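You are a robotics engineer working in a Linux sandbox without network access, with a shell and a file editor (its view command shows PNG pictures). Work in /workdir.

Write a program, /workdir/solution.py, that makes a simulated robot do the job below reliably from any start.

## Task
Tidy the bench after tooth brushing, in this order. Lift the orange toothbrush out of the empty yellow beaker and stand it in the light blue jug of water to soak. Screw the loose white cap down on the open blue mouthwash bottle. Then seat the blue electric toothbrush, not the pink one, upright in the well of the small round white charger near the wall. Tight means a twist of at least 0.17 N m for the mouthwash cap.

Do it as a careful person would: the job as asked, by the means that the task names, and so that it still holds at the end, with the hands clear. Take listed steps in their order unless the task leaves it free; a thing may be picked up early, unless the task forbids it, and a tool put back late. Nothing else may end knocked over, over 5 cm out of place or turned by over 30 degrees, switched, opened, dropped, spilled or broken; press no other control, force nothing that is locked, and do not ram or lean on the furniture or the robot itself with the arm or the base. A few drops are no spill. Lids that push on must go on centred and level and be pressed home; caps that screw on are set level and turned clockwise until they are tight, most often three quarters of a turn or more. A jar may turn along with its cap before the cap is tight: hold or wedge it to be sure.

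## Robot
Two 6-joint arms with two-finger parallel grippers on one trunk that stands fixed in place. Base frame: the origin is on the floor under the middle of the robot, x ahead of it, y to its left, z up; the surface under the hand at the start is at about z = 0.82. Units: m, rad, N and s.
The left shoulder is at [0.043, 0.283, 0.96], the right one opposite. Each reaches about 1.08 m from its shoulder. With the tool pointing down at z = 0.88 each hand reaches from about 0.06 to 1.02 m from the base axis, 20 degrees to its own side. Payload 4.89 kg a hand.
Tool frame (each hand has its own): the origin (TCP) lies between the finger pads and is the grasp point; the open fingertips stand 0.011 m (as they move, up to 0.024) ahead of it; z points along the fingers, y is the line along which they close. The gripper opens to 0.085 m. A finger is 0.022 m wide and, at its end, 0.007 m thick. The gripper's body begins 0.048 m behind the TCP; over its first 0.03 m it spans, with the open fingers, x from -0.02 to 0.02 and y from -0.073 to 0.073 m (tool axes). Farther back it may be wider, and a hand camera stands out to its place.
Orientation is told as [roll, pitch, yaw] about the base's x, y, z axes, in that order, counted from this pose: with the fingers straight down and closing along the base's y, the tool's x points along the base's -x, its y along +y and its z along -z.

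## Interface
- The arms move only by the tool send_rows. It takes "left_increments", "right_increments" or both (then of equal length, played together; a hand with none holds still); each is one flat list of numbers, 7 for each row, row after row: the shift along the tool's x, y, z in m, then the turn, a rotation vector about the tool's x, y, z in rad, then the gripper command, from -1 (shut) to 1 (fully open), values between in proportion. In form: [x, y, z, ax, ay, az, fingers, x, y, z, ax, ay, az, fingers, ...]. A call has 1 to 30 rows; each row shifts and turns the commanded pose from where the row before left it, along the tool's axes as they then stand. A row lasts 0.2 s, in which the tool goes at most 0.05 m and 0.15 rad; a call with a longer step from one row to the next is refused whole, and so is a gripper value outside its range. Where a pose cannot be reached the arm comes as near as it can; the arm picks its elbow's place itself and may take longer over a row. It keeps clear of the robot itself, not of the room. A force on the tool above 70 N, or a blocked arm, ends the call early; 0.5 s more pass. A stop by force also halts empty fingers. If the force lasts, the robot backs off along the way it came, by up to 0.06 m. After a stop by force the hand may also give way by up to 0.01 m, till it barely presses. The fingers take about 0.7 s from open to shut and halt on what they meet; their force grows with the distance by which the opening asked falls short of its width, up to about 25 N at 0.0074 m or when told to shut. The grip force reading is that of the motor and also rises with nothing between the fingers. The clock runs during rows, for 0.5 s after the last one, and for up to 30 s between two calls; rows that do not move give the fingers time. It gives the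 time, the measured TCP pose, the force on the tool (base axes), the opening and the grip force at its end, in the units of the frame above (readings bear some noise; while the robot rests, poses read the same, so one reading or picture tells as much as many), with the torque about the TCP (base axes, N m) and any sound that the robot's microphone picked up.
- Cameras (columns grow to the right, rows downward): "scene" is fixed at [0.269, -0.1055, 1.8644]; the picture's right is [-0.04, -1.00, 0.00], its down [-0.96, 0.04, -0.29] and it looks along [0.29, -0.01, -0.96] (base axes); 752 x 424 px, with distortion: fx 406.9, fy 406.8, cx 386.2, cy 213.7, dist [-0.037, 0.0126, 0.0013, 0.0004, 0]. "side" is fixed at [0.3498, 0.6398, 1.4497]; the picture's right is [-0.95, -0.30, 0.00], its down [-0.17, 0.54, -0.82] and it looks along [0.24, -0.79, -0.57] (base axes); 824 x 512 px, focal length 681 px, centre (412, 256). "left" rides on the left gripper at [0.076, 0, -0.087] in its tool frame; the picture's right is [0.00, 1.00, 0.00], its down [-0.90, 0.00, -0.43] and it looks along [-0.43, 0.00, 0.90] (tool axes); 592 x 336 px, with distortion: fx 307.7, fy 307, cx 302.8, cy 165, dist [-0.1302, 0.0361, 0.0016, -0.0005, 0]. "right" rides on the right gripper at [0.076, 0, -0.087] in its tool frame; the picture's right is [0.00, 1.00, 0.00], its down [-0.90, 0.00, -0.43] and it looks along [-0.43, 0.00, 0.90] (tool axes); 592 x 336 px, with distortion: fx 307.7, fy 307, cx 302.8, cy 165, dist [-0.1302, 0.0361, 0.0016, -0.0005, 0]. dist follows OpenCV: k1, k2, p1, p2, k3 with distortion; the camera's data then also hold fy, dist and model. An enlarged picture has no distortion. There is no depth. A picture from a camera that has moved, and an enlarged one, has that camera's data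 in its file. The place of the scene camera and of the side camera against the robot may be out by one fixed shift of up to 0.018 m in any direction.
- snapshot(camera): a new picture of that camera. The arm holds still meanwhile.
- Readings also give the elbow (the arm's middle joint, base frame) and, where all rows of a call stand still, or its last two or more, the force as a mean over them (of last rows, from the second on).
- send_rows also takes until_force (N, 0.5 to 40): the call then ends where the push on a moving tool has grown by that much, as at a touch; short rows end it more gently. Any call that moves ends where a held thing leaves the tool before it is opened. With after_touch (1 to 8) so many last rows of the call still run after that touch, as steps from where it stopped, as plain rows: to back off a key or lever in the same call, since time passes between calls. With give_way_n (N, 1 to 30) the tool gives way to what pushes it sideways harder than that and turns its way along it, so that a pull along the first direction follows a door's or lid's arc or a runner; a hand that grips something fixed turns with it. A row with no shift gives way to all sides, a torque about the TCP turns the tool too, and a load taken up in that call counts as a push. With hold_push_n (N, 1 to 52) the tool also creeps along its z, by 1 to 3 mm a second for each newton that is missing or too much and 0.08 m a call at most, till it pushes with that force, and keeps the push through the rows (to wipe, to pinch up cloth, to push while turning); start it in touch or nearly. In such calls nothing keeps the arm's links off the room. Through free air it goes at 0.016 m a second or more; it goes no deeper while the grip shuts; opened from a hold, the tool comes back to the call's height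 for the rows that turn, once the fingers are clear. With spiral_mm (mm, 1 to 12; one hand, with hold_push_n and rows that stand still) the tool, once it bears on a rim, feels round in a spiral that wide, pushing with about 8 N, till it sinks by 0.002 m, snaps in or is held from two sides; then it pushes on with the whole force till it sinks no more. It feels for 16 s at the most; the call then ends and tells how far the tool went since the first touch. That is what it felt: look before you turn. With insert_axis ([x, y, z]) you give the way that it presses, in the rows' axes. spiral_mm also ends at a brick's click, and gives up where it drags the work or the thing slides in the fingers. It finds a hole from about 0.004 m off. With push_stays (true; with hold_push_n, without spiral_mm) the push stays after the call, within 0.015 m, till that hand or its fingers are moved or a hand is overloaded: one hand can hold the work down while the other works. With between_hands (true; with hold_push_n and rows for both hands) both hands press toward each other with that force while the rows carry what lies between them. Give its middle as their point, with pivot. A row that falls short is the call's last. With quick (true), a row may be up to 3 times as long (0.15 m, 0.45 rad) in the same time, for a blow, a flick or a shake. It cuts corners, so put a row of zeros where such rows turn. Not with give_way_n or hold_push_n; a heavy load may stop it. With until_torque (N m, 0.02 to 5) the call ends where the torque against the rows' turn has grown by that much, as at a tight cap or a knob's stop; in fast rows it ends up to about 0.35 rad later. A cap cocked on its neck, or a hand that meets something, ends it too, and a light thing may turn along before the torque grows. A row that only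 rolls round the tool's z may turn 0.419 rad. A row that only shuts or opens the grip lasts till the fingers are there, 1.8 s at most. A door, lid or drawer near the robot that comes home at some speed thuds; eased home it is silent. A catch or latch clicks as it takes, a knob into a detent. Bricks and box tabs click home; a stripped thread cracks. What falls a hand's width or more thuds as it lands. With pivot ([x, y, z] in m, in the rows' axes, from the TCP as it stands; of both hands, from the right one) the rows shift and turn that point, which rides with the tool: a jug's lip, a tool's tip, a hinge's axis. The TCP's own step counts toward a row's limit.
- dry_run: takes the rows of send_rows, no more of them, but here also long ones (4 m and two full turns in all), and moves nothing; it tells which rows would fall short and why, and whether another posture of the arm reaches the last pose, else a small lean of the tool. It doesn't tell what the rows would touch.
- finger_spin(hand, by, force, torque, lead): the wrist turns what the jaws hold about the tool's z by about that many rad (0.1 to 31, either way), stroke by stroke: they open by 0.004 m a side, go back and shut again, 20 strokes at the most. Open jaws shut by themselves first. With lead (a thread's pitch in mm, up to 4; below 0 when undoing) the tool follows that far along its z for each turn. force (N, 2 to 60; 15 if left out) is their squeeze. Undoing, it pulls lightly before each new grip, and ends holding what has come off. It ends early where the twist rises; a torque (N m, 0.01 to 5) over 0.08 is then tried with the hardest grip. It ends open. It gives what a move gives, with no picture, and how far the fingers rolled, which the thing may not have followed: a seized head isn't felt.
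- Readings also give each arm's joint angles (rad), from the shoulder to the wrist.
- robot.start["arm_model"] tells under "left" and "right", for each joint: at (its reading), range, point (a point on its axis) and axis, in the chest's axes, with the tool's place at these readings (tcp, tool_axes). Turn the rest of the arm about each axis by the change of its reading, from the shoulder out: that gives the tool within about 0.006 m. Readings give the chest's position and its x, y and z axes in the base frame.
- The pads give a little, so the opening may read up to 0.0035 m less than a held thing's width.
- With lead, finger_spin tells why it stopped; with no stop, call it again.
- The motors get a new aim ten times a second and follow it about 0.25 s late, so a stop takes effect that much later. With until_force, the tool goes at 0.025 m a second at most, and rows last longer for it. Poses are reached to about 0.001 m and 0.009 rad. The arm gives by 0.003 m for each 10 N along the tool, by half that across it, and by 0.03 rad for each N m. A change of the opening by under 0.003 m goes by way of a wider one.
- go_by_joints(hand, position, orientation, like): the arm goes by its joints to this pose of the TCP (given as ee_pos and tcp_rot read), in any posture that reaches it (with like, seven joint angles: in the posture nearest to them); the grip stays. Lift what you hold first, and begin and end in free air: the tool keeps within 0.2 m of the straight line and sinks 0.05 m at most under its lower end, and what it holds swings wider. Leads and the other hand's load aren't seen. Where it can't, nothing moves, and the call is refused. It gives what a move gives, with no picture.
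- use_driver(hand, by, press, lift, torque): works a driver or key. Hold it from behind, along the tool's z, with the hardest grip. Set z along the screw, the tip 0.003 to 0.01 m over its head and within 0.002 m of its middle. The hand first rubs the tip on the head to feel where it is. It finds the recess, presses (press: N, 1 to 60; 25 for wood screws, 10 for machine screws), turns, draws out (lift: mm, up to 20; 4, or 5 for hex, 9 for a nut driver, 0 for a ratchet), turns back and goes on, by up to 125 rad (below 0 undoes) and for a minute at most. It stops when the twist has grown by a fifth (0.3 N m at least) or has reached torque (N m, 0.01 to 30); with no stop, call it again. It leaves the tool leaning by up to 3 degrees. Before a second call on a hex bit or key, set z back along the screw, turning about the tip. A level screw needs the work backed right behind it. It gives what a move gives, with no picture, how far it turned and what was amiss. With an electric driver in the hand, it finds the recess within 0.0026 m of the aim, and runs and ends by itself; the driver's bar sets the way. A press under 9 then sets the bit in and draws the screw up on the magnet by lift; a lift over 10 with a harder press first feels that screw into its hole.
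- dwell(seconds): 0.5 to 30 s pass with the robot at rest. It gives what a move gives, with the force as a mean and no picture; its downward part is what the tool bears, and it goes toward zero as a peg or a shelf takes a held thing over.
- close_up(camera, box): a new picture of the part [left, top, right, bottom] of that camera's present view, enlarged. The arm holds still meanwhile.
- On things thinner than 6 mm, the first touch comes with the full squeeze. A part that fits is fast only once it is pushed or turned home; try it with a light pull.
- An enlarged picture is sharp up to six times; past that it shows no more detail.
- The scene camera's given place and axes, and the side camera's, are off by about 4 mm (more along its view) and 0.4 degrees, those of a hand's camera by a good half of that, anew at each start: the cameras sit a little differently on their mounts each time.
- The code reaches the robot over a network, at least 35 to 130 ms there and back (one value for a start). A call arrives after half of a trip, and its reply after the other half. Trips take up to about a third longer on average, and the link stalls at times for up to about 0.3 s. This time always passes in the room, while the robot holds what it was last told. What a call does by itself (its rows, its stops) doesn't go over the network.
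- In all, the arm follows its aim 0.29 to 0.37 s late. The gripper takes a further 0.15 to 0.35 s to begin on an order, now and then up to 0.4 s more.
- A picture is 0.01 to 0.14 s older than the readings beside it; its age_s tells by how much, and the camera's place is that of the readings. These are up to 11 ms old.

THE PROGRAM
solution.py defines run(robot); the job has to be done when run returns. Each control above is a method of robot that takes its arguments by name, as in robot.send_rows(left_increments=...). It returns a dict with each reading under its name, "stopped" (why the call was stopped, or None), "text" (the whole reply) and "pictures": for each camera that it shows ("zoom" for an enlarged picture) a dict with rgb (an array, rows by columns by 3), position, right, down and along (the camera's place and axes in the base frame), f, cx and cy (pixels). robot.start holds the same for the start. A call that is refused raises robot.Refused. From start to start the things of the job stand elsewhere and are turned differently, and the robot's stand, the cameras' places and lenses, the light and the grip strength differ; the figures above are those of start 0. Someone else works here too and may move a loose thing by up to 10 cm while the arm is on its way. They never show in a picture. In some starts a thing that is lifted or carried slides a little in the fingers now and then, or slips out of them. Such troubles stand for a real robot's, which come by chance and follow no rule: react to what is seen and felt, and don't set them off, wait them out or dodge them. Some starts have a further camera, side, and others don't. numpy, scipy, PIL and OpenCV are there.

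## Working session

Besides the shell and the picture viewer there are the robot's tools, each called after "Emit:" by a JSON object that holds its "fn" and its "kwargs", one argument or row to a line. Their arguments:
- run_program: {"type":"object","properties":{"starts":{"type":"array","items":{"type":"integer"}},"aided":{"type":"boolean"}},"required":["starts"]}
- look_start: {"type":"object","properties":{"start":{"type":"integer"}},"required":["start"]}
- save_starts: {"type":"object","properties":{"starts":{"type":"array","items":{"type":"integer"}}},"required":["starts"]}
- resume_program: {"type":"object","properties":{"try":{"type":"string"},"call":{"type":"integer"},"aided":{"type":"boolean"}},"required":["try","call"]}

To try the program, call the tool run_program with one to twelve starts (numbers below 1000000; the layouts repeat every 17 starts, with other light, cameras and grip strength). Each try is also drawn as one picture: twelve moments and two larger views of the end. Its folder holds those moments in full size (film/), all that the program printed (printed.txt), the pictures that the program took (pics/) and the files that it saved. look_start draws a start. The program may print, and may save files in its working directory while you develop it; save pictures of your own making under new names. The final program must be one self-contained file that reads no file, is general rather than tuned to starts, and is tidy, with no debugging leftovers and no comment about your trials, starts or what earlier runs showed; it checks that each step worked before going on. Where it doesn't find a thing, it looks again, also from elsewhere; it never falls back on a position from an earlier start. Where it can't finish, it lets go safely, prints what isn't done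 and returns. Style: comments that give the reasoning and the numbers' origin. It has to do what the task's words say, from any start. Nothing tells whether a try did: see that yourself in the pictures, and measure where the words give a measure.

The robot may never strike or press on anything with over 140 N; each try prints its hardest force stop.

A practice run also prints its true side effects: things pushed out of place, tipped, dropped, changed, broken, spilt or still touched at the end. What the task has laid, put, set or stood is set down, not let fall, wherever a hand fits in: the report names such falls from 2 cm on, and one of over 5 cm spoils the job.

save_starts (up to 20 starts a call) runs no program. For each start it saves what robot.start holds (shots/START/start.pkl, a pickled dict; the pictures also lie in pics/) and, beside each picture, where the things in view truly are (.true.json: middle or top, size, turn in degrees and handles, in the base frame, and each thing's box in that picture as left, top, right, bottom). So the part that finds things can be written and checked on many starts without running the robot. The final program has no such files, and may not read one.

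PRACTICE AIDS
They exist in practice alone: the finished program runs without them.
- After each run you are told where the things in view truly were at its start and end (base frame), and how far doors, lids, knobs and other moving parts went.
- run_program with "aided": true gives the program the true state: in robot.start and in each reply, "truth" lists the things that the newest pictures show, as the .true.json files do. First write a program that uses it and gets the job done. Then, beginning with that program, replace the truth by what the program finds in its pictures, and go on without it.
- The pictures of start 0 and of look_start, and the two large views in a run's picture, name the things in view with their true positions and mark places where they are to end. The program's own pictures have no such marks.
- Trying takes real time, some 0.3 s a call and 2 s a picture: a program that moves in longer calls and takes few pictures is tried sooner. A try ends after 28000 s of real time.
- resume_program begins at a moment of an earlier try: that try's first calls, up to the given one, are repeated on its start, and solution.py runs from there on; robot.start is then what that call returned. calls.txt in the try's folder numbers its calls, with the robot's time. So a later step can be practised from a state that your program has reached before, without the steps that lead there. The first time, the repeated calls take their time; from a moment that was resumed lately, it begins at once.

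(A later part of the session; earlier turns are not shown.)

Emit:
{"fn": "run_program", "kwargs": {
  "starts": [1,2,3,5,6,8,10,11,12,13,14,16],
  "aided": true
}}

```text
start 1: the program ran to its end; ended at 71 s after 67 calls; force stops 0; side effects: none; picture: runs/011_start1/film.png
truly, at the start (base frame, m): toothbrush middle [0.45, -0.122, 0.918], turned -90.0 degrees; mouthwash bottle middle [0.337, 0.166, 0.874], turned -31.0 degrees; electric toothbrush middle [0.72, 0.15, 0.941], turned -90.0 degrees; toothbrush charger well top [0.841, 0.112, 0.834], turned -84.0 degrees; mouthwash cap middle [0.605, 0.17, 0.982], turned -90.0 degrees; toothbrush key middle [0.703, 0.15, 0.92], slid to -0.0 (shut 0.0, open 0.003); mouthwash bottle middle [0.605, 0.17, 0.904], turned -90.0 degrees; hand soap pump middle [0.604, 0.05, 0.975], slid to -0.0 (shut 0.0, open 0.012); toothbrush key middle [0.703, 0.085, 0.92], slid to -0.0 (shut 0.0, open 0.003); steamer nozzle middle [0.911, 0.255, 1.056], turned to -0.0 degrees (shut 0.0, open 45.0); electric toothbrush middle [0.72, 0.085, 0.941], turned -90.0 degrees; steamer switch middle [0.781, 0.26, 0.836], turned to -9.0 degrees (shut -9.0, open 9.0); UV start key middle [0.792, 0.405, 0.865], slid to -0.0 (shut 0.0, open 0.003); hand soap bottle middle [0.615, 0.05, 0.886], turned -90.0 degrees; comb middle [0.715, 0.41, 0.822], turned -82.0 degrees; facial steamer middle [0.869, 0.255, 0.927], turned -90.0 degrees
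truly, at the end (base frame, m): toothbrush middle [0.45, -0.122, 0.918], turned -90.0 degrees; mouthwash bottle middle [0.337, 0.166, 0.874], turned -31.0 degrees; electric toothbrush middle [0.72, 0.15, 0.941], turned -90.0 degrees; toothbrush charger well top [0.841, 0.112, 0.834], turned -84.0 degrees; water jug middle [0.355, -0.471, 0.895], turned 101.0 degrees; lipstick cap middle [0.59, -0.47, 0.871], turned -90.0 degrees; towel tongs middle [0.572, -0.655, 0.828], turned -90.0 degrees; folded glasses middle [0.6, 0.52, 0.841], turned -85.0 degrees; lipstick middle [0.59, -0.47, 0.853], turned -90.0 degrees
truly, parts that move: toothbrush key slides from 0 (shut) to 3 (open) mm: -0 at the start, -0 to -0 on the way, -0 at the end; hand soap pump slides from 0 (shut) to 12 (open) mm: -0 at the start, -0 to -0 on the way, -0 at the end; steamer nozzle turns from 0 (shut) to 45 (open) degrees: -0 at the start, -0 to -0 on the way, -0 at the end; steamer switch turns from -9 (shut) to 9 (open) degrees: -9 at the start, -9 to -9 on the way, -9 at the end; UV start key slides from 0 (shut) to 3 (open) mm: -0 at the start, -0 to -0 on the way, -0 at the end; makeup mirror head turns from 0 (shut) to 35 (open) degrees: -0 at the start, -0 to -0 on the way, -0 at the end; wax warmer dial turns from 0 (shut) to 180 (open) degrees: 0 at the start, 0 to 0 on the way, 0 at the end; sun cream flip lid turns from 0 (shut) to 150 (open) degrees: -0 at the start, -0 to -0 on the way, -0 at the end
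   left travel to [0.35 0.6  1.2 ] [0. 0.] gap 0.093 legs 1 t 0.0
   right travel to [ 0.35 -0.6   1.2 ] [0. 0.] gap 0.086 legs 1 t 34.5
   left travel to [0.35 0.6  1.2 ] [0. 0.] gap 0.087 legs 1 t 68.2

start 2: the program ran to its end; ended at 72 s after 67 calls; force stops 0; side effects: none; picture: runs/011_start2/film.png
truly, at the start (base frame, m): toothbrush middle [0.5, -0.022, 0.918], turned -90.0 degrees; mouthwash bottle middle [0.594, 0.359, 0.874], turned 55.0 degrees; electric toothbrush middle [0.77, 0.25, 0.941], turned -90.0 degrees; toothbrush charger well top [0.899, 0.222, 0.834], turned -71.0 degrees; mouthwash cap middle [0.655, 0.27, 0.982], turned -90.0 degrees; beaker middle [0.5, -0.02, 0.865], turned -90.0 degrees; hand soap pump middle [0.654, 0.15, 0.975], slid to -0.0 (shut 0.0, open 0.012); nail polish cap middle [0.65, 0.0, 0.858], turned -90.0 degrees; nail polish bottle middle [0.65, 0.0, 0.837], turned -90.0 degrees; water jug middle [0.382, -0.09, 0.895], turned 109.0 degrees; mouthwash bottle middle [0.655, 0.27, 0.904], turned -90.0 degrees; hand soap bottle middle [0.665, 0.15, 0.886], turned -90.0 degrees; wax pot middle [0.69, -0.172, 0.864], turned -110.0 degrees; gel nail tip middle [0.74, 0.017, 0.849], turned -90.0 degrees; gel nail tip middle [0.74, 0.036, 0.849], turned -90.0 degrees; gel nail tip middle [0.74, 0.055, 0.849], turned -90.0 degrees
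truly, at the end (base frame, m): toothbrush middle [0.5, -0.022, 0.918], turned -90.0 degrees; jug top [0.387, -0.105, 0.824], turned 109.0 degrees; mouthwash bottle middle [0.594, 0.359, 0.874], turned 55.0 degrees; electric toothbrush middle [0.77, 0.25, 0.941], turned -90.0 degrees; toothbrush charger well top [0.899, 0.222, 0.834], turned -71.0 degrees
truly, parts that move: hand soap pump slides from 0 (shut) to 12 (open) mm: -0 at the start, -0 to -0 on the way, -0 at the end; toothbrush key slides from 0 (shut) to 3 (open) mm: -0 at the start, -0 to -0 on the way, -0 at the end; nail lamp key slides from 0 (shut) to 3 (open) mm: -0 at the start, -0 to -0 on the way, -0 at the end; makeup mirror head turns from 0 (shut) to 35 (open) degrees: -0 at the start, -0 to -0 on the way, -0 at the end; wax warmer dial turns from 0 (shut) to 180 (open) degrees: 0 at the start, 0 to 0 on the way, 0 at the end; straightener arm turns from -9 (shut) to 0 (open) degrees: -9 at the start, -9 to -9 on the way, -9 at the end; sprung arm of the tongs turns from 0 (shut) to 12 (open) degrees: 12 at the start, 12 to 12 on the way, 12 at the end; hair dryer switch slides from 0 (shut) to 18 (open) mm: 0 at the start, 0 to 0 on the way, 0 at the end
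   left travel to [0.35 0.6  1.2 ] [0. 0.] gap 0.093 legs 1 t 0.0
   right travel to [ 0.35 -0.6   1.2 ] [0. 0.] gap 0.086 legs 1 t 34.7
   left travel to [0.35 0.6  1.2 ] [0. 0.] gap 0.086 legs 1 t 68.4

start 3: the program ran to its end; ended at 74 s after 67 calls; force stops 0; side effects: none; picture: runs/011_start3/film.png
truly, at the start (base frame, m): toothbrush middle [0.4, -0.072, 0.918], turned -90.0 degrees; mouthwash bottle middle [0.254, 0.132, 0.874], turned 116.0 degrees; electric toothbrush middle [0.67, 0.2, 0.941], turned -90.0 degrees; toothbrush charger well top [0.87, 0.169, 0.834], turned -85.0 degrees; mouthwash cap middle [0.555, 0.22, 0.982], turned -90.0 degrees; hand soap pump middle [0.554, 0.1, 0.975], slid to -0.0 (shut 0.0, open 0.012); mouthwash bottle middle [0.555, 0.22, 0.904], turned -90.0 degrees; wax pot middle [0.59, -0.222, 0.864], turned -110.0 degrees; wax warmer dial middle [0.718, -0.195, 0.857], turned to 0.0 degrees (shut 0.0, open 180.0); toothbrush key middle [0.653, 0.2, 0.92], slid to -0.0 (shut 0.0, open 0.003); makeup mirror head middle [0.828, -0.37, 1.03], turned to -0.0 degrees (shut 0.0, open 35.0); face cream lid middle [0.68, -0.37, 0.866], turned -90.0 degrees; nail polish cap middle [0.55, -0.05, 0.858], turned -90.0 degrees; nail lamp key middle [0.78, -0.045, 0.921], slid to -0.0 (shut 0.0, open 0.003); makeup sponge middle [0.555, -0.35, 0.834]; face cream jar middle [0.68, -0.37, 0.844], turned -90.0 degrees
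truly, at the end (base frame, m): toothbrush middle [0.4, -0.072, 0.918], turned -90.0 degrees; mouthwash bottle middle [0.254, 0.132, 0.874], turned 116.0 degrees; electric toothbrush middle [0.67, 0.2, 0.941], turned -90.0 degrees; toothbrush charger well top [0.87, 0.169, 0.834], turned -85.0 degrees; water jug middle [0.375, -0.372, 0.895], turned 165.0 degrees; folded glasses middle [0.55, 0.57, 0.841], turned -85.0 degrees; towel tongs middle [0.522, -0.605, 0.828], turned -90.0 degrees; lipstick cap middle [0.54, -0.42, 0.871], turned -90.0 degrees; sprung arm of the tongs middle [0.548, -0.62, 0.828], turned to 12.0 degrees (shut 0.0, open 12.0); lipstick middle [0.54, -0.42, 0.853], turned -90.0 degrees
truly, parts that move: hand soap pump slides from 0 (shut) to 12 (open) mm: -0 at the start, -0 to -0 on the way, -0 at the end; wax warmer dial turns from 0 (shut) to 180 (open) degrees: 0 at the start, 0 to 0 on the way, 0 at the end; toothbrush key slides from 0 (shut) to 3 (open) mm: -0 at the start, -0 to -0 on the way, -0 at the end; makeup mirror head turns from 0 (shut) to 35 (open) degrees: -0 at the start, -0 to -0 on the way, -0 at the end; nail lamp key slides from 0 (shut) to 3 (open) mm: -0 at the start, -0 to -0 on the way, -0 at the end; sun cream flip lid turns from 0 (shut) to 150 (open) degrees: -0 at the start, -0 to -0 on the way, -0 at the end; hand cream flip lid turns from 0 (shut) to 150 (open) degrees: -0 at the start, -0 to -0 on the way, -0 at the end; baby oil flip cap turns from 0 (shut) to 150 (open) degrees: -0 at the start, -0 to -0 on the way, -0 at the end
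   left travel to [0.35 0.6  1.2 ] [0. 0.] gap 0.084 legs 1 t 0.0
   right travel to [ 0.35 -0.6   1.2 ] [0. 0.] gap 0.086 legs 1 t 36.0
   left travel to [0.35 0.6  1.2 ] [0. 0.] gap 0.086 legs 1 t 71.1

start 5: the program ran to its end; ended at 73 s after 67 calls; force stops 0; side effects: none; picture: runs/011_start5/film.png
truly, at the start (base frame, m): toothbrush middle [0.5, -0.072, 0.918], turned -90.0 degrees; mouthwash bottle middle [0.648, 0.367, 0.874], turned 0.0 degrees; electric toothbrush middle [0.77, 0.2, 0.941], turned -90.0 degrees; toothbrush charger well top [0.905, 0.176, 0.834], turned 143.0 degrees; mouthwash cap middle [0.655, 0.22, 0.982], turned -90.0 degrees; mouthwash bottle middle [0.655, 0.22, 0.904], turned -90.0 degrees; beaker middle [0.5, -0.07, 0.865], turned -90.0 degrees; nail polish cap middle [0.65, -0.05, 0.858], turned -90.0 degrees; toothbrush key middle [0.753, 0.2, 0.92], slid to -0.0 (shut 0.0, open 0.003); hand soap pump middle [0.654, 0.1, 0.975], slid to -0.0 (shut 0.0, open 0.012); wax pot middle [0.69, -0.222, 0.864], turned -110.0 degrees; nail polish bottle middle [0.65, -0.05, 0.837], turned -90.0 degrees; water jug middle [0.496, -0.413, 0.895], turned 170.0 degrees; folded glasses middle [0.65, 0.57, 0.841], turned -85.0 degrees; toothbrush key middle [0.753, 0.135, 0.92], slid to -0.0 (shut 0.0, open 0.003); comb middle [0.765, 0.46, 0.822], turned -82.0 degrees
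truly, at the end (base frame, m): toothbrush middle [0.5, -0.072, 0.918], turned -90.0 degrees; mouthwash bottle middle [0.648, 0.367, 0.874], turned 0.0 degrees; electric toothbrush middle [0.77, 0.2, 0.941], turned -90.0 degrees; toothbrush charger well top [0.905, 0.176, 0.834], turned 143.0 degrees; water jug middle [0.496, -0.413, 0.895], turned 170.0 degrees
truly, parts that move: toothbrush key slides from 0 (shut) to 3 (open) mm: -0 at the start, -0 to -0 on the way, -0 at the end; hand soap pump slides from 0 (shut) to 12 (open) mm: -0 at the start, -0 to -0 on the way, -0 at the end; sun cream flip lid turns from 0 (shut) to 150 (open) degrees: -0 at the start, -0 to -0 on the way, -0 at the end; hand cream flip lid turns from 0 (shut) to 150 (open) degrees: -0 at the start, -0 to -0 on the way, -0 at the end; baby oil flip cap turns from 0 (shut) to 150 (open) degrees: -0 at the start, -0 to -0 on the way, -0 at the end; nail lamp key slides from 0 (shut) to 3 (open) mm: -0 at the start, -0 to -0 on the way, -0 at the end; makeup mirror head turns from 0 (shut) to 35 (open) degrees: -0 at the start, -0 to -0 on the way, -0 at the end; wax warmer dial turns from 0 (shut) to 180 (open) degrees: 0 at the start, 0 to 0 on the way, 0 at the end
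   left travel to [0.35 0.6  1.2 ] [0. 0.] gap 0.093 legs 1 t 0.0
   right travel to [ 0.35 -0.6   1.2 ] [0. 0.] gap 0.086 legs 1 t 35.5
   left travel to [0.35 0.6  1.2 ] [0. 0.] gap 0.086 legs 1 t 69.5

start 6: the program ran to its end; ended at 76 s after 67 calls; force stops 0; side effects: none; picture: runs/011_start6/film.png
truly, at the start (base frame, m): toothbrush middle [0.45, -0.072, 0.918], turned -90.0 degrees; mouthwash bottle middle [0.461, 0.37, 0.874], turned 112.0 degrees; electric toothbrush middle [0.72, 0.2, 0.941], turned -90.0 degrees; toothbrush charger well top [0.976, 0.135, 0.837], turned 34.0 degrees; mouthwash cap middle [0.605, 0.22, 0.982], turned -90.0 degrees; mouthwash bottle middle [0.605, 0.22, 0.904], turned -90.0 degrees; hand soap pump middle [0.604, 0.1, 0.975], slid to -0.0 (shut 0.0, open 0.012); toothbrush key middle [0.703, 0.2, 0.92], slid to -0.0 (shut 0.0, open 0.003); beaker middle [0.45, -0.07, 0.865], turned -90.0 degrees; toothbrush key middle [0.703, 0.135, 0.92], slid to -0.0 (shut 0.0, open 0.003); nail polish cap middle [0.6, -0.05, 0.858], turned -90.0 degrees; hand soap bottle middle [0.615, 0.1, 0.886], turned -90.0 degrees; electric toothbrush middle [0.72, 0.135, 0.941], turned -90.0 degrees; steamer nozzle middle [0.911, 0.305, 1.056], turned to -0.0 degrees (shut 0.0, open 45.0); comb middle [0.715, 0.46, 0.822], turned -82.0 degrees; steamer switch middle [0.781, 0.31, 0.836], turned to -9.0 degrees (shut -9.0, open 9.0)
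truly, at the end (base frame, m): toothbrush middle [0.45, -0.072, 0.918], turned -90.0 degrees; mouthwash bottle middle [0.461, 0.37, 0.874], turned 112.0 degrees; electric toothbrush middle [0.72, 0.2, 0.941], turned -90.0 degrees; toothbrush charger well top [0.976, 0.135, 0.837], turned 34.0 degrees; water jug middle [0.458, -0.482, 0.895], turned 30.0 degrees; folded glasses middle [0.6, 0.57, 0.841], turned -85.0 degrees; towel tongs middle [0.572, -0.605, 0.828], turned -90.0 degrees; lipstick cap middle [0.59, -0.42, 0.871], turned -90.0 degrees; sprung arm of the tongs middle [0.599, -0.62, 0.828], turned to 12.0 degrees (shut 0.0, open 12.0)
truly, parts that move: hand soap pump slides from 0 (shut) to 12 (open) mm: -0 at the start, -0 to -0 on the way, -0 at the end; toothbrush key slides from 0 (shut) to 3 (open) mm: -0 at the start, -0 to -0 on the way, -0 at the end; steamer nozzle turns from 0 (shut) to 45 (open) degrees: -0 at the start, -0 to -0 on the way, -0 at the end; steamer switch turns from -9 (shut) to 9 (open) degrees: -9 at the start, -9 to -9 on the way, -9 at the end; sun cream flip lid turns from 0 (shut) to 150 (open) degrees: -0 at the start, -0 to -0 on the way, -0 at the end; hand cream flip lid turns from 0 (shut) to 150 (open) degrees: -0 at the start, -0 to -0 on the way, -0 at the end; nail lamp key slides from 0 (shut) to 3 (open) mm: -0 at the start, -0 to -0 on the way, -0 at the end; makeup mirror head turns from 0 (shut) to 35 (open) degrees: -0 at the start, -0 to -0 on the way, -0 at the end
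   left travel to [0.35 0.6  1.2 ] [0. 0.] gap 0.093 legs 1 t 0.0
   right travel to [ 0.35 -0.6   1.2 ] [0. 0.] gap 0.087 legs 1 t 37.0
   left travel to [0.35 0.6  1.2 ] [0. 0.] gap 0.086 legs 1 t 72.6

start 8: the program ran to its end; ended at 75 s after 67 calls; force stops 0; side effects: none; picture: runs/011_start8/film.png
truly, at the start (base frame, m): toothbrush middle [0.45, -0.022, 0.918], turned -90.0 degrees; mouthwash bottle middle [0.358, 0.179, 0.874], turned 93.0 degrees; electric toothbrush middle [0.72, 0.25, 0.941], turned -90.0 degrees; toothbrush charger well top [0.85, 0.227, 0.834], turned 176.0 degrees; mouthwash cap middle [0.605, 0.27, 0.982], turned -90.0 degrees; hand soap pump middle [0.604, 0.15, 0.975], slid to -0.0 (shut 0.0, open 0.012); mouthwash bottle middle [0.605, 0.27, 0.904], turned -90.0 degrees; toothbrush key middle [0.703, 0.25, 0.92], slid to -0.0 (shut 0.0, open 0.003); hand soap bottle middle [0.615, 0.15, 0.886], turned -90.0 degrees; toothbrush key middle [0.703, 0.185, 0.92], slid to -0.0 (shut 0.0, open 0.003); beaker middle [0.45, -0.02, 0.865], turned -90.0 degrees; mouthwash cap middle [0.42, 0.13, 0.829], turned -90.0 degrees; nail polish cap middle [0.6, 0.0, 0.858], turned -90.0 degrees; electric toothbrush middle [0.72, 0.185, 0.941], turned -90.0 degrees; nail polish bottle middle [0.6, 0.0, 0.837], turned -90.0 degrees; wax pot middle [0.64, -0.172, 0.864], turned -110.0 degrees
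truly, at the end (base frame, m): toothbrush middle [0.45, -0.022, 0.918], turned -90.0 degrees; mouthwash bottle middle [0.358, 0.179, 0.874], turned 93.0 degrees; electric toothbrush middle [0.72, 0.25, 0.941], turned -90.0 degrees; toothbrush charger well top [0.85, 0.227, 0.834], turned 176.0 degrees; water jug middle [0.403, -0.414, 0.895], turned 157.0 degrees; towel tongs middle [0.572, -0.555, 0.828], turned -90.0 degrees; folded glasses middle [0.6, 0.62, 0.841], turned -85.0 degrees; sprung arm of the tongs middle [0.599, -0.57, 0.828], turned to 12.0 degrees (shut 0.0, open 12.0)
truly, parts that move: hand soap pump slides from 0 (shut) to 12 (open) mm: -0 at the start, -0 to -0 on the way, -0 at the end; toothbrush key slides from 0 (shut) to 3 (open) mm: -0 at the start, -0 to -0 on the way, -0 at the end; sun cream flip lid turns from 0 (shut) to 150 (open) degrees: -0 at the start, -0 to -0 on the way, -0 at the end; hand cream flip lid turns from 0 (shut) to 150 (open) degrees: -0 at the start, -0 to -0 on the way, -0 at the end; nail lamp key slides from 0 (shut) to 3 (open) mm: -0 at the start, -0 to -0 on the way, -0 at the end; makeup mirror head turns from 0 (shut) to 35 (open) degrees: -0 at the start, -0 to -0 on the way, -0 at the end; wax warmer dial turns from 0 (shut) to 180 (open) degrees: 0 at the start, 0 to 0 on the way, 0 at the end; straightener arm turns from -9 (shut) to 0 (open) degrees: -9 at the start, -9 to -9 on the way, -9 at the end
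   left travel to [0.35 0.6  1.2 ] [0. 0.] gap 0.085 legs 1 t 0.0
   right travel to [ 0.35 -0.6   1.2 ] [0. 0.] gap 0.086 legs 1 t 36.1
   left travel to [0.35 0.6  1.2 ] [0. 0.] gap 0.087 legs 1 t 71.8

start 10: the program ran to its end; ended at 72 s after 67 calls; force stops 0; side effects: none; picture: runs/011_start10/film.png
truly, at the start (base frame, m): toothbrush middle [0.45, -0.072, 0.918], turned -90.0 degrees; mouthwash bottle middle [0.35, 0.037, 0.874], turned 12.0 degrees; electric toothbrush middle [0.72, 0.2, 0.941], turned -90.0 degrees; toothbrush charger well top [0.812, 0.176, 0.834], turned -119.0 degrees; mouthwash cap middle [0.605, 0.22, 0.982], turned -90.0 degrees; nail polish cap middle [0.6, -0.05, 0.858], turned -90.0 degrees; mouthwash bottle middle [0.605, 0.22, 0.904], turned -90.0 degrees; toothbrush key middle [0.703, 0.2, 0.92], slid to -0.0 (shut 0.0, open 0.003); beaker middle [0.45, -0.07, 0.865], turned -90.0 degrees; hand soap pump middle [0.604, 0.1, 0.975], slid to -0.0 (shut 0.0, open 0.012); steamer nozzle middle [0.911, 0.305, 1.056], turned to -0.0 degrees (shut 0.0, open 45.0); wax pot middle [0.64, -0.222, 0.864], turned -110.0 degrees; nail polish bottle middle [0.6, -0.05, 0.837], turned -90.0 degrees; toothbrush key middle [0.703, 0.135, 0.92], slid to -0.0 (shut 0.0, open 0.003); gel nail tip middle [0.69, -0.033, 0.849], turned -90.0 degrees; UV start key middle [0.792, 0.455, 0.865], slid to -0.0 (shut 0.0, open 0.003)
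truly, at the end (base frame, m): toothbrush middle [0.45, -0.072, 0.918], turned -90.0 degrees; mouthwash bottle middle [0.35, 0.037, 0.874], turned 12.0 degrees; electric toothbrush middle [0.72, 0.2, 0.941], turned -90.0 degrees; toothbrush charger well top [0.812, 0.176, 0.834], turned -119.0 degrees; water jug middle [0.428, -0.408, 0.895], turned 3.0 degrees; towel tongs middle [0.572, -0.605, 0.828], turned -90.0 degrees; folded glasses middle [0.6, 0.57, 0.841], turned -85.0 degrees; lipstick cap middle [0.59, -0.42, 0.871], turned -90.0 degrees; sprung arm of the tongs middle [0.599, -0.62, 0.828], turned to 12.0 degrees (shut 0.0, open 12.0)
truly, parts that move: toothbrush key slides from 0 (shut) to 3 (open) mm: -0 at the start, -0 to -0 on the way, -0 at the end; hand soap pump slides from 0 (shut) to 12 (open) mm: -0 at the start, -0 to -0 on the way, -0 at the end; steamer nozzle turns from 0 (shut) to 45 (open) degrees: -0 at the start, -0 to -0 on the way, -0 at the end; UV start key slides from 0 (shut) to 3 (open) mm: -0 at the start, -0 to -0 on the way, -0 at the end; wax warmer dial turns from 0 (shut) to 180 (open) degrees: 0 at the start, 0 to 0 on the way, 0 at the end; nail lamp key slides from 0 (shut) to 3 (open) mm: -0 at the start, -0 to -0 on the way, -0 at the end; makeup mirror head turns from 0 (shut) to 35 (open) degrees: -0 at the start, -0 to -0 on the way, -0 at the end; straightener arm turns from -9 (shut) to 0 (open) degrees: -9 at the start, -9 to -9 on the way, -9 at the end
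   left travel to [0.35 0.6  1.2 ] [0. 0.] gap 0.093 legs 1 t 0.0
   right travel to [ 0.35 -0.6   1.2 ] [0. 0.] gap 0.086 legs 1 t 35.0
   left travel to [0.35 0.6  1.2 ] [0. 0.] gap 0.086 legs 1 t 68.6

start 11: the program ran to its end; ended at 72 s after 67 calls; force stops 0; side effects: none; picture: runs/011_start11/film.png
truly, at the start (base frame, m): toothbrush middle [0.45, -0.072, 0.918], turned -90.0 degrees; mouthwash bottle middle [0.602, 0.3, 0.874], turned -122.0 degrees; electric toothbrush middle [0.72, 0.2, 0.941], turned -90.0 degrees; toothbrush charger well top [0.875, 0.175, 0.834], turned -90.0 degrees; mouthwash cap middle [0.605, 0.22, 0.982], turned -90.0 degrees; hand soap pump middle [0.604, 0.1, 0.975], slid to -0.0 (shut 0.0, open 0.012); beaker middle [0.45, -0.07, 0.865], turned -90.0 degrees; mouthwash bottle middle [0.605, 0.22, 0.904], turned -90.0 degrees; nail polish cap middle [0.6, -0.05, 0.858], turned -90.0 degrees; water jug middle [0.437, -0.281, 0.895], turned 177.0 degrees; toothbrush key middle [0.703, 0.2, 0.92], slid to -0.0 (shut 0.0, open 0.003); nail polish bottle middle [0.6, -0.05, 0.837], turned -90.0 degrees; toothbrush key middle [0.703, 0.135, 0.92], slid to -0.0 (shut 0.0, open 0.003); hand soap bottle middle [0.615, 0.1, 0.886], turned -90.0 degrees; mouthwash cap middle [0.42, 0.08, 0.829], turned -90.0 degrees; wax pot middle [0.64, -0.222, 0.864], turned -110.0 degrees
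truly, at the end (base frame, m): toothbrush middle [0.45, -0.072, 0.918], turned -90.0 degrees; mouthwash bottle middle [0.602, 0.3, 0.874], turned -122.0 degrees; electric toothbrush middle [0.72, 0.2, 0.941], turned -90.0 degrees; toothbrush charger well top [0.875, 0.175, 0.834], turned -90.0 degrees; towel tongs middle [0.572, -0.605, 0.828], turned -90.0 degrees; folded glasses middle [0.6, 0.57, 0.841], turned -85.0 degrees; lipstick cap middle [0.59, -0.42, 0.871], turned -90.0 degrees; sprung arm of the tongs middle [0.599, -0.62, 0.828], turned to 12.0 degrees (shut 0.0, open 12.0)
truly, parts that move: hand soap pump slides from 0 (shut) to 12 (open) mm: -0 at the start, -0 to -0 on the way, -0 at the end; toothbrush key slides from 0 (shut) to 3 (open) mm: -0 at the start, -0 to -0 on the way, -0 at the end; sun cream flip lid turns from 0 (shut) to 150 (open) degrees: -0 at the start, -0 to -0 on the way, -0 at the end; baby oil flip cap turns from 0 (shut) to 150 (open) degrees: -0 at the start, -0 to -0 on the way, -0 at the end; nail lamp key slides from 0 (shut) to 3 (open) mm: -0 at the start, -0 to -0 on the way, -0 at the end; makeup mirror head turns from 0 (shut) to 35 (open) degrees: -0 at the start, -0 to -0 on the way, -0 at the end; straightener arm turns from -9 (shut) to 0 (open) degrees: -9 at the start, -9 to -9 on the way, -9 at the end; sprung arm of the tongs turns from 0 (shut) to 12 (open) degrees: 12 at the start, 12 to 12 on the way, 12 at the end
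   left travel to [0.35 0.6  1.2 ] [0. 0.] gap 0.085 legs 1 t 0.0
   right travel to [ 0.35 -0.6   1.2 ] [0. 0.] gap 0.087 legs 1 t 35.0
   left travel to [0.35 0.6  1.2 ] [0. 0.] gap 0.087 legs 1 t 68.9

start 12: the program ran to its end; ended at 77 s after 67 calls; force stops 0; side effects: none; picture: runs/011_start12/film.png
truly, at the start (base frame, m): toothbrush middle [0.45, -0.022, 0.918], turned -90.0 degrees; mouthwash bottle middle [0.382, 0.408, 0.874], turned 112.0 degrees; electric toothbrush middle [0.72, 0.25, 0.941], turned -90.0 degrees; toothbrush charger well top [0.85, 0.223, 0.834], turned -98.0 degrees; nail polish cap middle [0.6, 0.0, 0.858], turned -90.0 degrees; hand soap pump middle [0.604, 0.15, 0.975], slid to -0.0 (shut 0.0, open 0.012); mouthwash cap middle [0.605, 0.27, 0.982], turned -90.0 degrees; beaker middle [0.45, -0.02, 0.865], turned -90.0 degrees; nail polish bottle middle [0.6, 0.0, 0.837], turned -90.0 degrees; water jug middle [0.491, -0.21, 0.895], turned -74.0 degrees; gel nail tip middle [0.69, 0.017, 0.849], turned -90.0 degrees; wax pot middle [0.64, -0.172, 0.864], turned -110.0 degrees; gel nail tip middle [0.69, 0.036, 0.849], turned -90.0 degrees; gel nail tip middle [0.69, 0.055, 0.849], turned -90.0 degrees; hand soap bottle middle [0.615, 0.15, 0.886], turned -90.0 degrees; gel nail tip middle [0.69, 0.074, 0.849], turned -90.0 degrees
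truly, at the end (base frame, m): toothbrush middle [0.45, -0.022, 0.918], turned -90.0 degrees; mouthwash bottle middle [0.382, 0.408, 0.874], turned 112.0 degrees; electric toothbrush middle [0.72, 0.25, 0.941], turned -90.0 degrees; toothbrush charger well top [0.85, 0.223, 0.834], turned -98.0 degrees; towel tongs middle [0.572, -0.555, 0.828], turned -90.0 degrees; folded glasses middle [0.6, 0.62, 0.841], turned -85.0 degrees; sprung arm of the tongs middle [0.598, -0.57, 0.828], turned to 12.0 degrees (shut 0.0, open 12.0)
truly, parts that move: hand soap pump slides from 0 (shut) to 12 (open) mm: -0 at the start, -0 to -0 on the way, -0 at the end; sun cream flip lid turns from 0 (shut) to 150 (open) degrees: -0 at the start, -0 to -0 on the way, -0 at the end; baby oil flip cap turns from 0 (shut) to 150 (open) degrees: -0 at the start, -0 to -0 on the way, -0 at the end; hand cream flip lid turns from 0 (shut) to 150 (open) degrees: -0 at the start, -0 to -0 on the way, -0 at the end; nail lamp key slides from 0 (shut) to 3 (open) mm: -0 at the start, -0 to -0 on the way, -0 at the end; makeup mirror head turns from 0 (shut) to 35 (open) degrees: -0 at the start, -0 to -0 on the way, -0 at the end; straightener arm turns from -9 (shut) to 0 (open) degrees: -9 at the start, -9 to -9 on the way, -9 at the end; hair dryer switch slides from 0 (shut) to 18 (open) mm: 0 at the start, 0 to 0 on the way, 0 at the end
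   left travel to [0.35 0.6  1.2 ] [0. 0.] gap 0.081 legs 1 t 0.0
   right travel to [ 0.35 -0.6   1.2 ] [0. 0.] gap 0.086 legs 1 t 37.3
   left travel to [0.35 0.6  1.2 ] [0. 0.] gap 0.086 legs 1 t 73.7

start 13: the program ran to its end; ended at 75 s after 67 calls; force stops 0; side effects: none; picture: runs/011_start13/film.png
truly, at the start (base frame, m): toothbrush middle [0.45, -0.072, 0.918], turned -90.0 degrees; mouthwash bottle middle [0.528, 0.195, 0.874], turned 159.0 degrees; electric toothbrush middle [0.72, 0.2, 0.941], turned -90.0 degrees; toothbrush charger well top [0.819, 0.171, 0.834], turned -163.0 degrees; mouthwash cap middle [0.605, 0.22, 0.982], turned -90.0 degrees; mouthwash bottle middle [0.605, 0.22, 0.904], turned -90.0 degrees; hand soap pump middle [0.604, 0.1, 0.975], slid to -0.0 (shut 0.0, open 0.012); toothbrush key middle [0.703, 0.2, 0.92], slid to -0.0 (shut 0.0, open 0.003); nail polish cap middle [0.6, -0.05, 0.858], turned -90.0 degrees; toothbrush key middle [0.703, 0.135, 0.92], slid to -0.0 (shut 0.0, open 0.003); beaker middle [0.45, -0.07, 0.865], turned -90.0 degrees; nail polish bottle middle [0.6, -0.05, 0.837], turned -90.0 degrees; hand soap bottle middle [0.615, 0.1, 0.886], turned -90.0 degrees; wax pot middle [0.64, -0.222, 0.864], turned -110.0 degrees; electric toothbrush middle [0.72, 0.135, 0.941], turned -90.0 degrees; gel nail tip middle [0.69, -0.033, 0.849], turned -90.0 degrees
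truly, at the end (base frame, m): toothbrush middle [0.45, -0.072, 0.918], turned -90.0 degrees; mouthwash bottle middle [0.528, 0.195, 0.874], turned 159.0 degrees; electric toothbrush middle [0.72, 0.2, 0.941], turned -90.0 degrees; toothbrush charger well top [0.819, 0.171, 0.834], turned -163.0 degrees; water jug middle [0.393, -0.359, 0.895], turned -141.0 degrees; towel tongs middle [0.572, -0.605, 0.828], turned -90.0 degrees; folded glasses middle [0.6, 0.57, 0.841], turned -85.0 degrees; lipstick cap middle [0.59, -0.42, 0.871], turned -90.0 degrees; sprung arm of the tongs middle [0.599, -0.62, 0.828], turned to 12.0 degrees (shut 0.0, open 12.0)
truly, parts that move: hand soap pump slides from 0 (shut) to 12 (open) mm: -0 at the start, -0 to -0 on the way, -0 at the end; toothbrush key slides from 0 (shut) to 3 (open) mm: -0 at the start, -0 to -0 on the way, -0 at the end; sun cream flip lid turns from 0 (shut) to 150 (open) degrees: -0 at the start, -0 to -0 on the way, -0 at the end; hand cream flip lid turns from 0 (shut) to 150 (open) degrees: -0 at the start, -0 to -0 on the way, -0 at the end; nail lamp key slides from 0 (shut) to 3 (open) mm: -0 at the start, -0 to -0 on the way, -0 at the end; makeup mirror head turns from 0 (shut) to 35 (open) degrees: -0 at the start, -0 to -0 on the way, -0 at the end; wax warmer dial turns from 0 (shut) to 180 (open) degrees: 0 at the start, 0 to 0 on the way, 0 at the end; straightener arm turns from -9 (shut) to 0 (open) degrees: -9 at the start, -9 to -9 on the way, -9 at the end
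   left travel to [0.35 0.6  1.2 ] [0. 0.] gap 0.093 legs 1 t 0.0
   right travel to [ 0.35 -0.6   1.2 ] [0. 0.] gap 0.086 legs 1 t 36.4
   left travel to [0.35 0.6  1.2 ] [0. 0.] gap 0.086 legs 1 t 71.7

start 14: the program ran to its end; ended at 73 s after 67 calls; force stops 0; side effects: none; picture: runs/011_start14/film.png
truly, at the start (base frame, m): toothbrush middle [0.5, -0.072, 0.918], turned -90.0 degrees; mouthwash bottle middle [0.363, 0.284, 0.874], turned -146.0 degrees; electric toothbrush middle [0.77, 0.2, 0.941], turned -90.0 degrees; toothbrush charger well top [0.925, 0.175, 0.834], turned -90.0 degrees; mouthwash cap middle [0.655, 0.22, 0.982], turned -90.0 degrees; hand soap pump middle [0.654, 0.1, 0.975], slid to -0.0 (shut 0.0, open 0.012); mouthwash bottle middle [0.655, 0.22, 0.904], turned -90.0 degrees; beaker middle [0.5, -0.07, 0.865], turned -90.0 degrees; water jug middle [0.443, -0.28, 0.895], turned 14.0 degrees; toothbrush key middle [0.753, 0.2, 0.92], slid to -0.0 (shut 0.0, open 0.003); nail polish cap middle [0.65, -0.05, 0.858], turned -90.0 degrees; hand soap bottle middle [0.665, 0.1, 0.886], turned -90.0 degrees; mouthwash cap middle [0.47, 0.08, 0.829], turned -90.0 degrees; toothbrush key middle [0.753, 0.135, 0.92], slid to -0.0 (shut 0.0, open 0.003); nail polish bottle middle [0.65, -0.05, 0.837], turned -90.0 degrees; electric toothbrush middle [0.77, 0.135, 0.941], turned -90.0 degrees
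truly, at the end (base frame, m): toothbrush middle [0.5, -0.072, 0.918], turned -90.0 degrees; mouthwash bottle middle [0.363, 0.284, 0.874], turned -146.0 degrees; electric toothbrush middle [0.77, 0.2, 0.941], turned -90.0 degrees; toothbrush charger well top [0.925, 0.175, 0.834], turned -90.0 degrees
truly, parts that move: hand soap pump slides from 0 (shut) to 12 (open) mm: -0 at the start, -0 to -0 on the way, -0 at the end; toothbrush key slides from 0 (shut) to 3 (open) mm: -0 at the start, -0 to -0 on the way, -0 at the end; nail lamp key slides from 0 (shut) to 3 (open) mm: -0 at the start, -0 to -0 on the way, -0 at the end; makeup mirror head turns from 0 (shut) to 35 (open) degrees: -0 at the start, -0 to -0 on the way, -0 at the end; wax warmer dial turns from 0 (shut) to 180 (open) degrees: 0 at the start, 0 to 0 on the way, 0 at the end; straightener arm turns from -9 (shut) to 0 (open) degrees: -9 at the start, -9 to -9 on the way, -9 at the end; sprung arm of the tongs turns from 0 (shut) to 12 (open) degrees: 12 at the start, 12 to 12 on the way, 12 at the end; steamer nozzle turns from 0 (shut) to 45 (open) degrees: -0 at the start, -0 to -0 on the way, -0 at the end
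   left travel to [0.35 0.6  1.2 ] [0. 0.] gap 0.085 legs 1 t 0.0
   right travel to [ 0.35 -0.6   1.2 ] [0. 0.] gap 0.086 legs 1 t 35.5
   left travel to [0.35 0.6  1.2 ] [0. 0.] gap 0.087 legs 1 t 69.9

start 16: the program ran to its end; ended at 71 s after 67 calls; force stops 0; side effects: none; picture: runs/011_start16/film.png
truly, at the start (base frame, m): toothbrush middle [0.5, -0.122, 0.918], turned -90.0 degrees; mouthwash bottle middle [0.603, 0.287, 0.874], turned 1.0 degrees; electric toothbrush middle [0.77, 0.15, 0.941], turned -90.0 degrees; toothbrush charger well top [0.866, 0.126, 0.834], turned -171.0 degrees; mouthwash cap middle [0.655, 0.17, 0.982], turned -90.0 degrees; beaker middle [0.5, -0.12, 0.865], turned -90.0 degrees; nail polish cap middle [0.65, -0.1, 0.858], turned -90.0 degrees; water jug middle [0.466, -0.394, 0.895], turned -56.0 degrees; hand soap pump middle [0.654, 0.05, 0.975], slid to -0.0 (shut 0.0, open 0.012); mouthwash bottle middle [0.655, 0.17, 0.904], turned -90.0 degrees; nail polish bottle middle [0.65, -0.1, 0.837], turned -90.0 degrees; wax pot middle [0.69, -0.272, 0.864], turned -110.0 degrees; toothbrush key middle [0.753, 0.15, 0.92], slid to -0.0 (shut 0.0, open 0.003); gel nail tip middle [0.74, -0.083, 0.849], turned -90.0 degrees; makeup sponge middle [0.655, -0.4, 0.834]; mouthwash cap middle [0.47, 0.03, 0.829], turned -90.0 degrees
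truly, at the end (base frame, m): toothbrush middle [0.5, -0.122, 0.918], turned -90.0 degrees; mouthwash bottle middle [0.603, 0.287, 0.874], turned 1.0 degrees; electric toothbrush middle [0.77, 0.15, 0.941], turned -90.0 degrees; toothbrush charger well top [0.866, 0.126, 0.834], turned -171.0 degrees; water jug middle [0.466, -0.394, 0.895], turned -56.0 degrees
truly, parts that move: hand soap pump slides from 0 (shut) to 12 (open) mm: -0 at the start, -0 to -0 on the way, -0 at the end; toothbrush key slides from 0 (shut) to 3 (open) mm: -0 at the start, -0 to -0 on the way, -0 at the end; sun cream flip lid turns from 0 (shut) to 150 (open) degrees: -0 at the start, -0 to -0 on the way, -0 at the end; nail lamp key slides from 0 (shut) to 3 (open) mm: -0 at the start, -0 to -0 on the way, -0 at the end; makeup mirror head turns from 0 (shut) to 35 (open) degrees: -0 at the start, -0 to -0 on the way, -0 at the end; straightener arm turns from -9 (shut) to 0 (open) degrees: -9 at the start, -9 to -9 on the way, -9 at the end; steamer nozzle turns from 0 (shut) to 45 (open) degrees: -0 at the start, -0 to -0 on the way, -0 at the end; UV start key slides from 0 (shut) to 3 (open) mm: -0 at the start, -0 to -0 on the way, -0 at the end
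   left travel to [0.35 0.6  1.2 ] [0. 0.] gap 0.085 legs 1 t 0.0
   right travel to [ 0.35 -0.6   1.2 ] [0. 0.] gap 0.086 legs 1 t 34.3
   left travel to [0.35 0.6  1.2 ] [0. 0.] gap 0.086 legs 1 t 68.0
```

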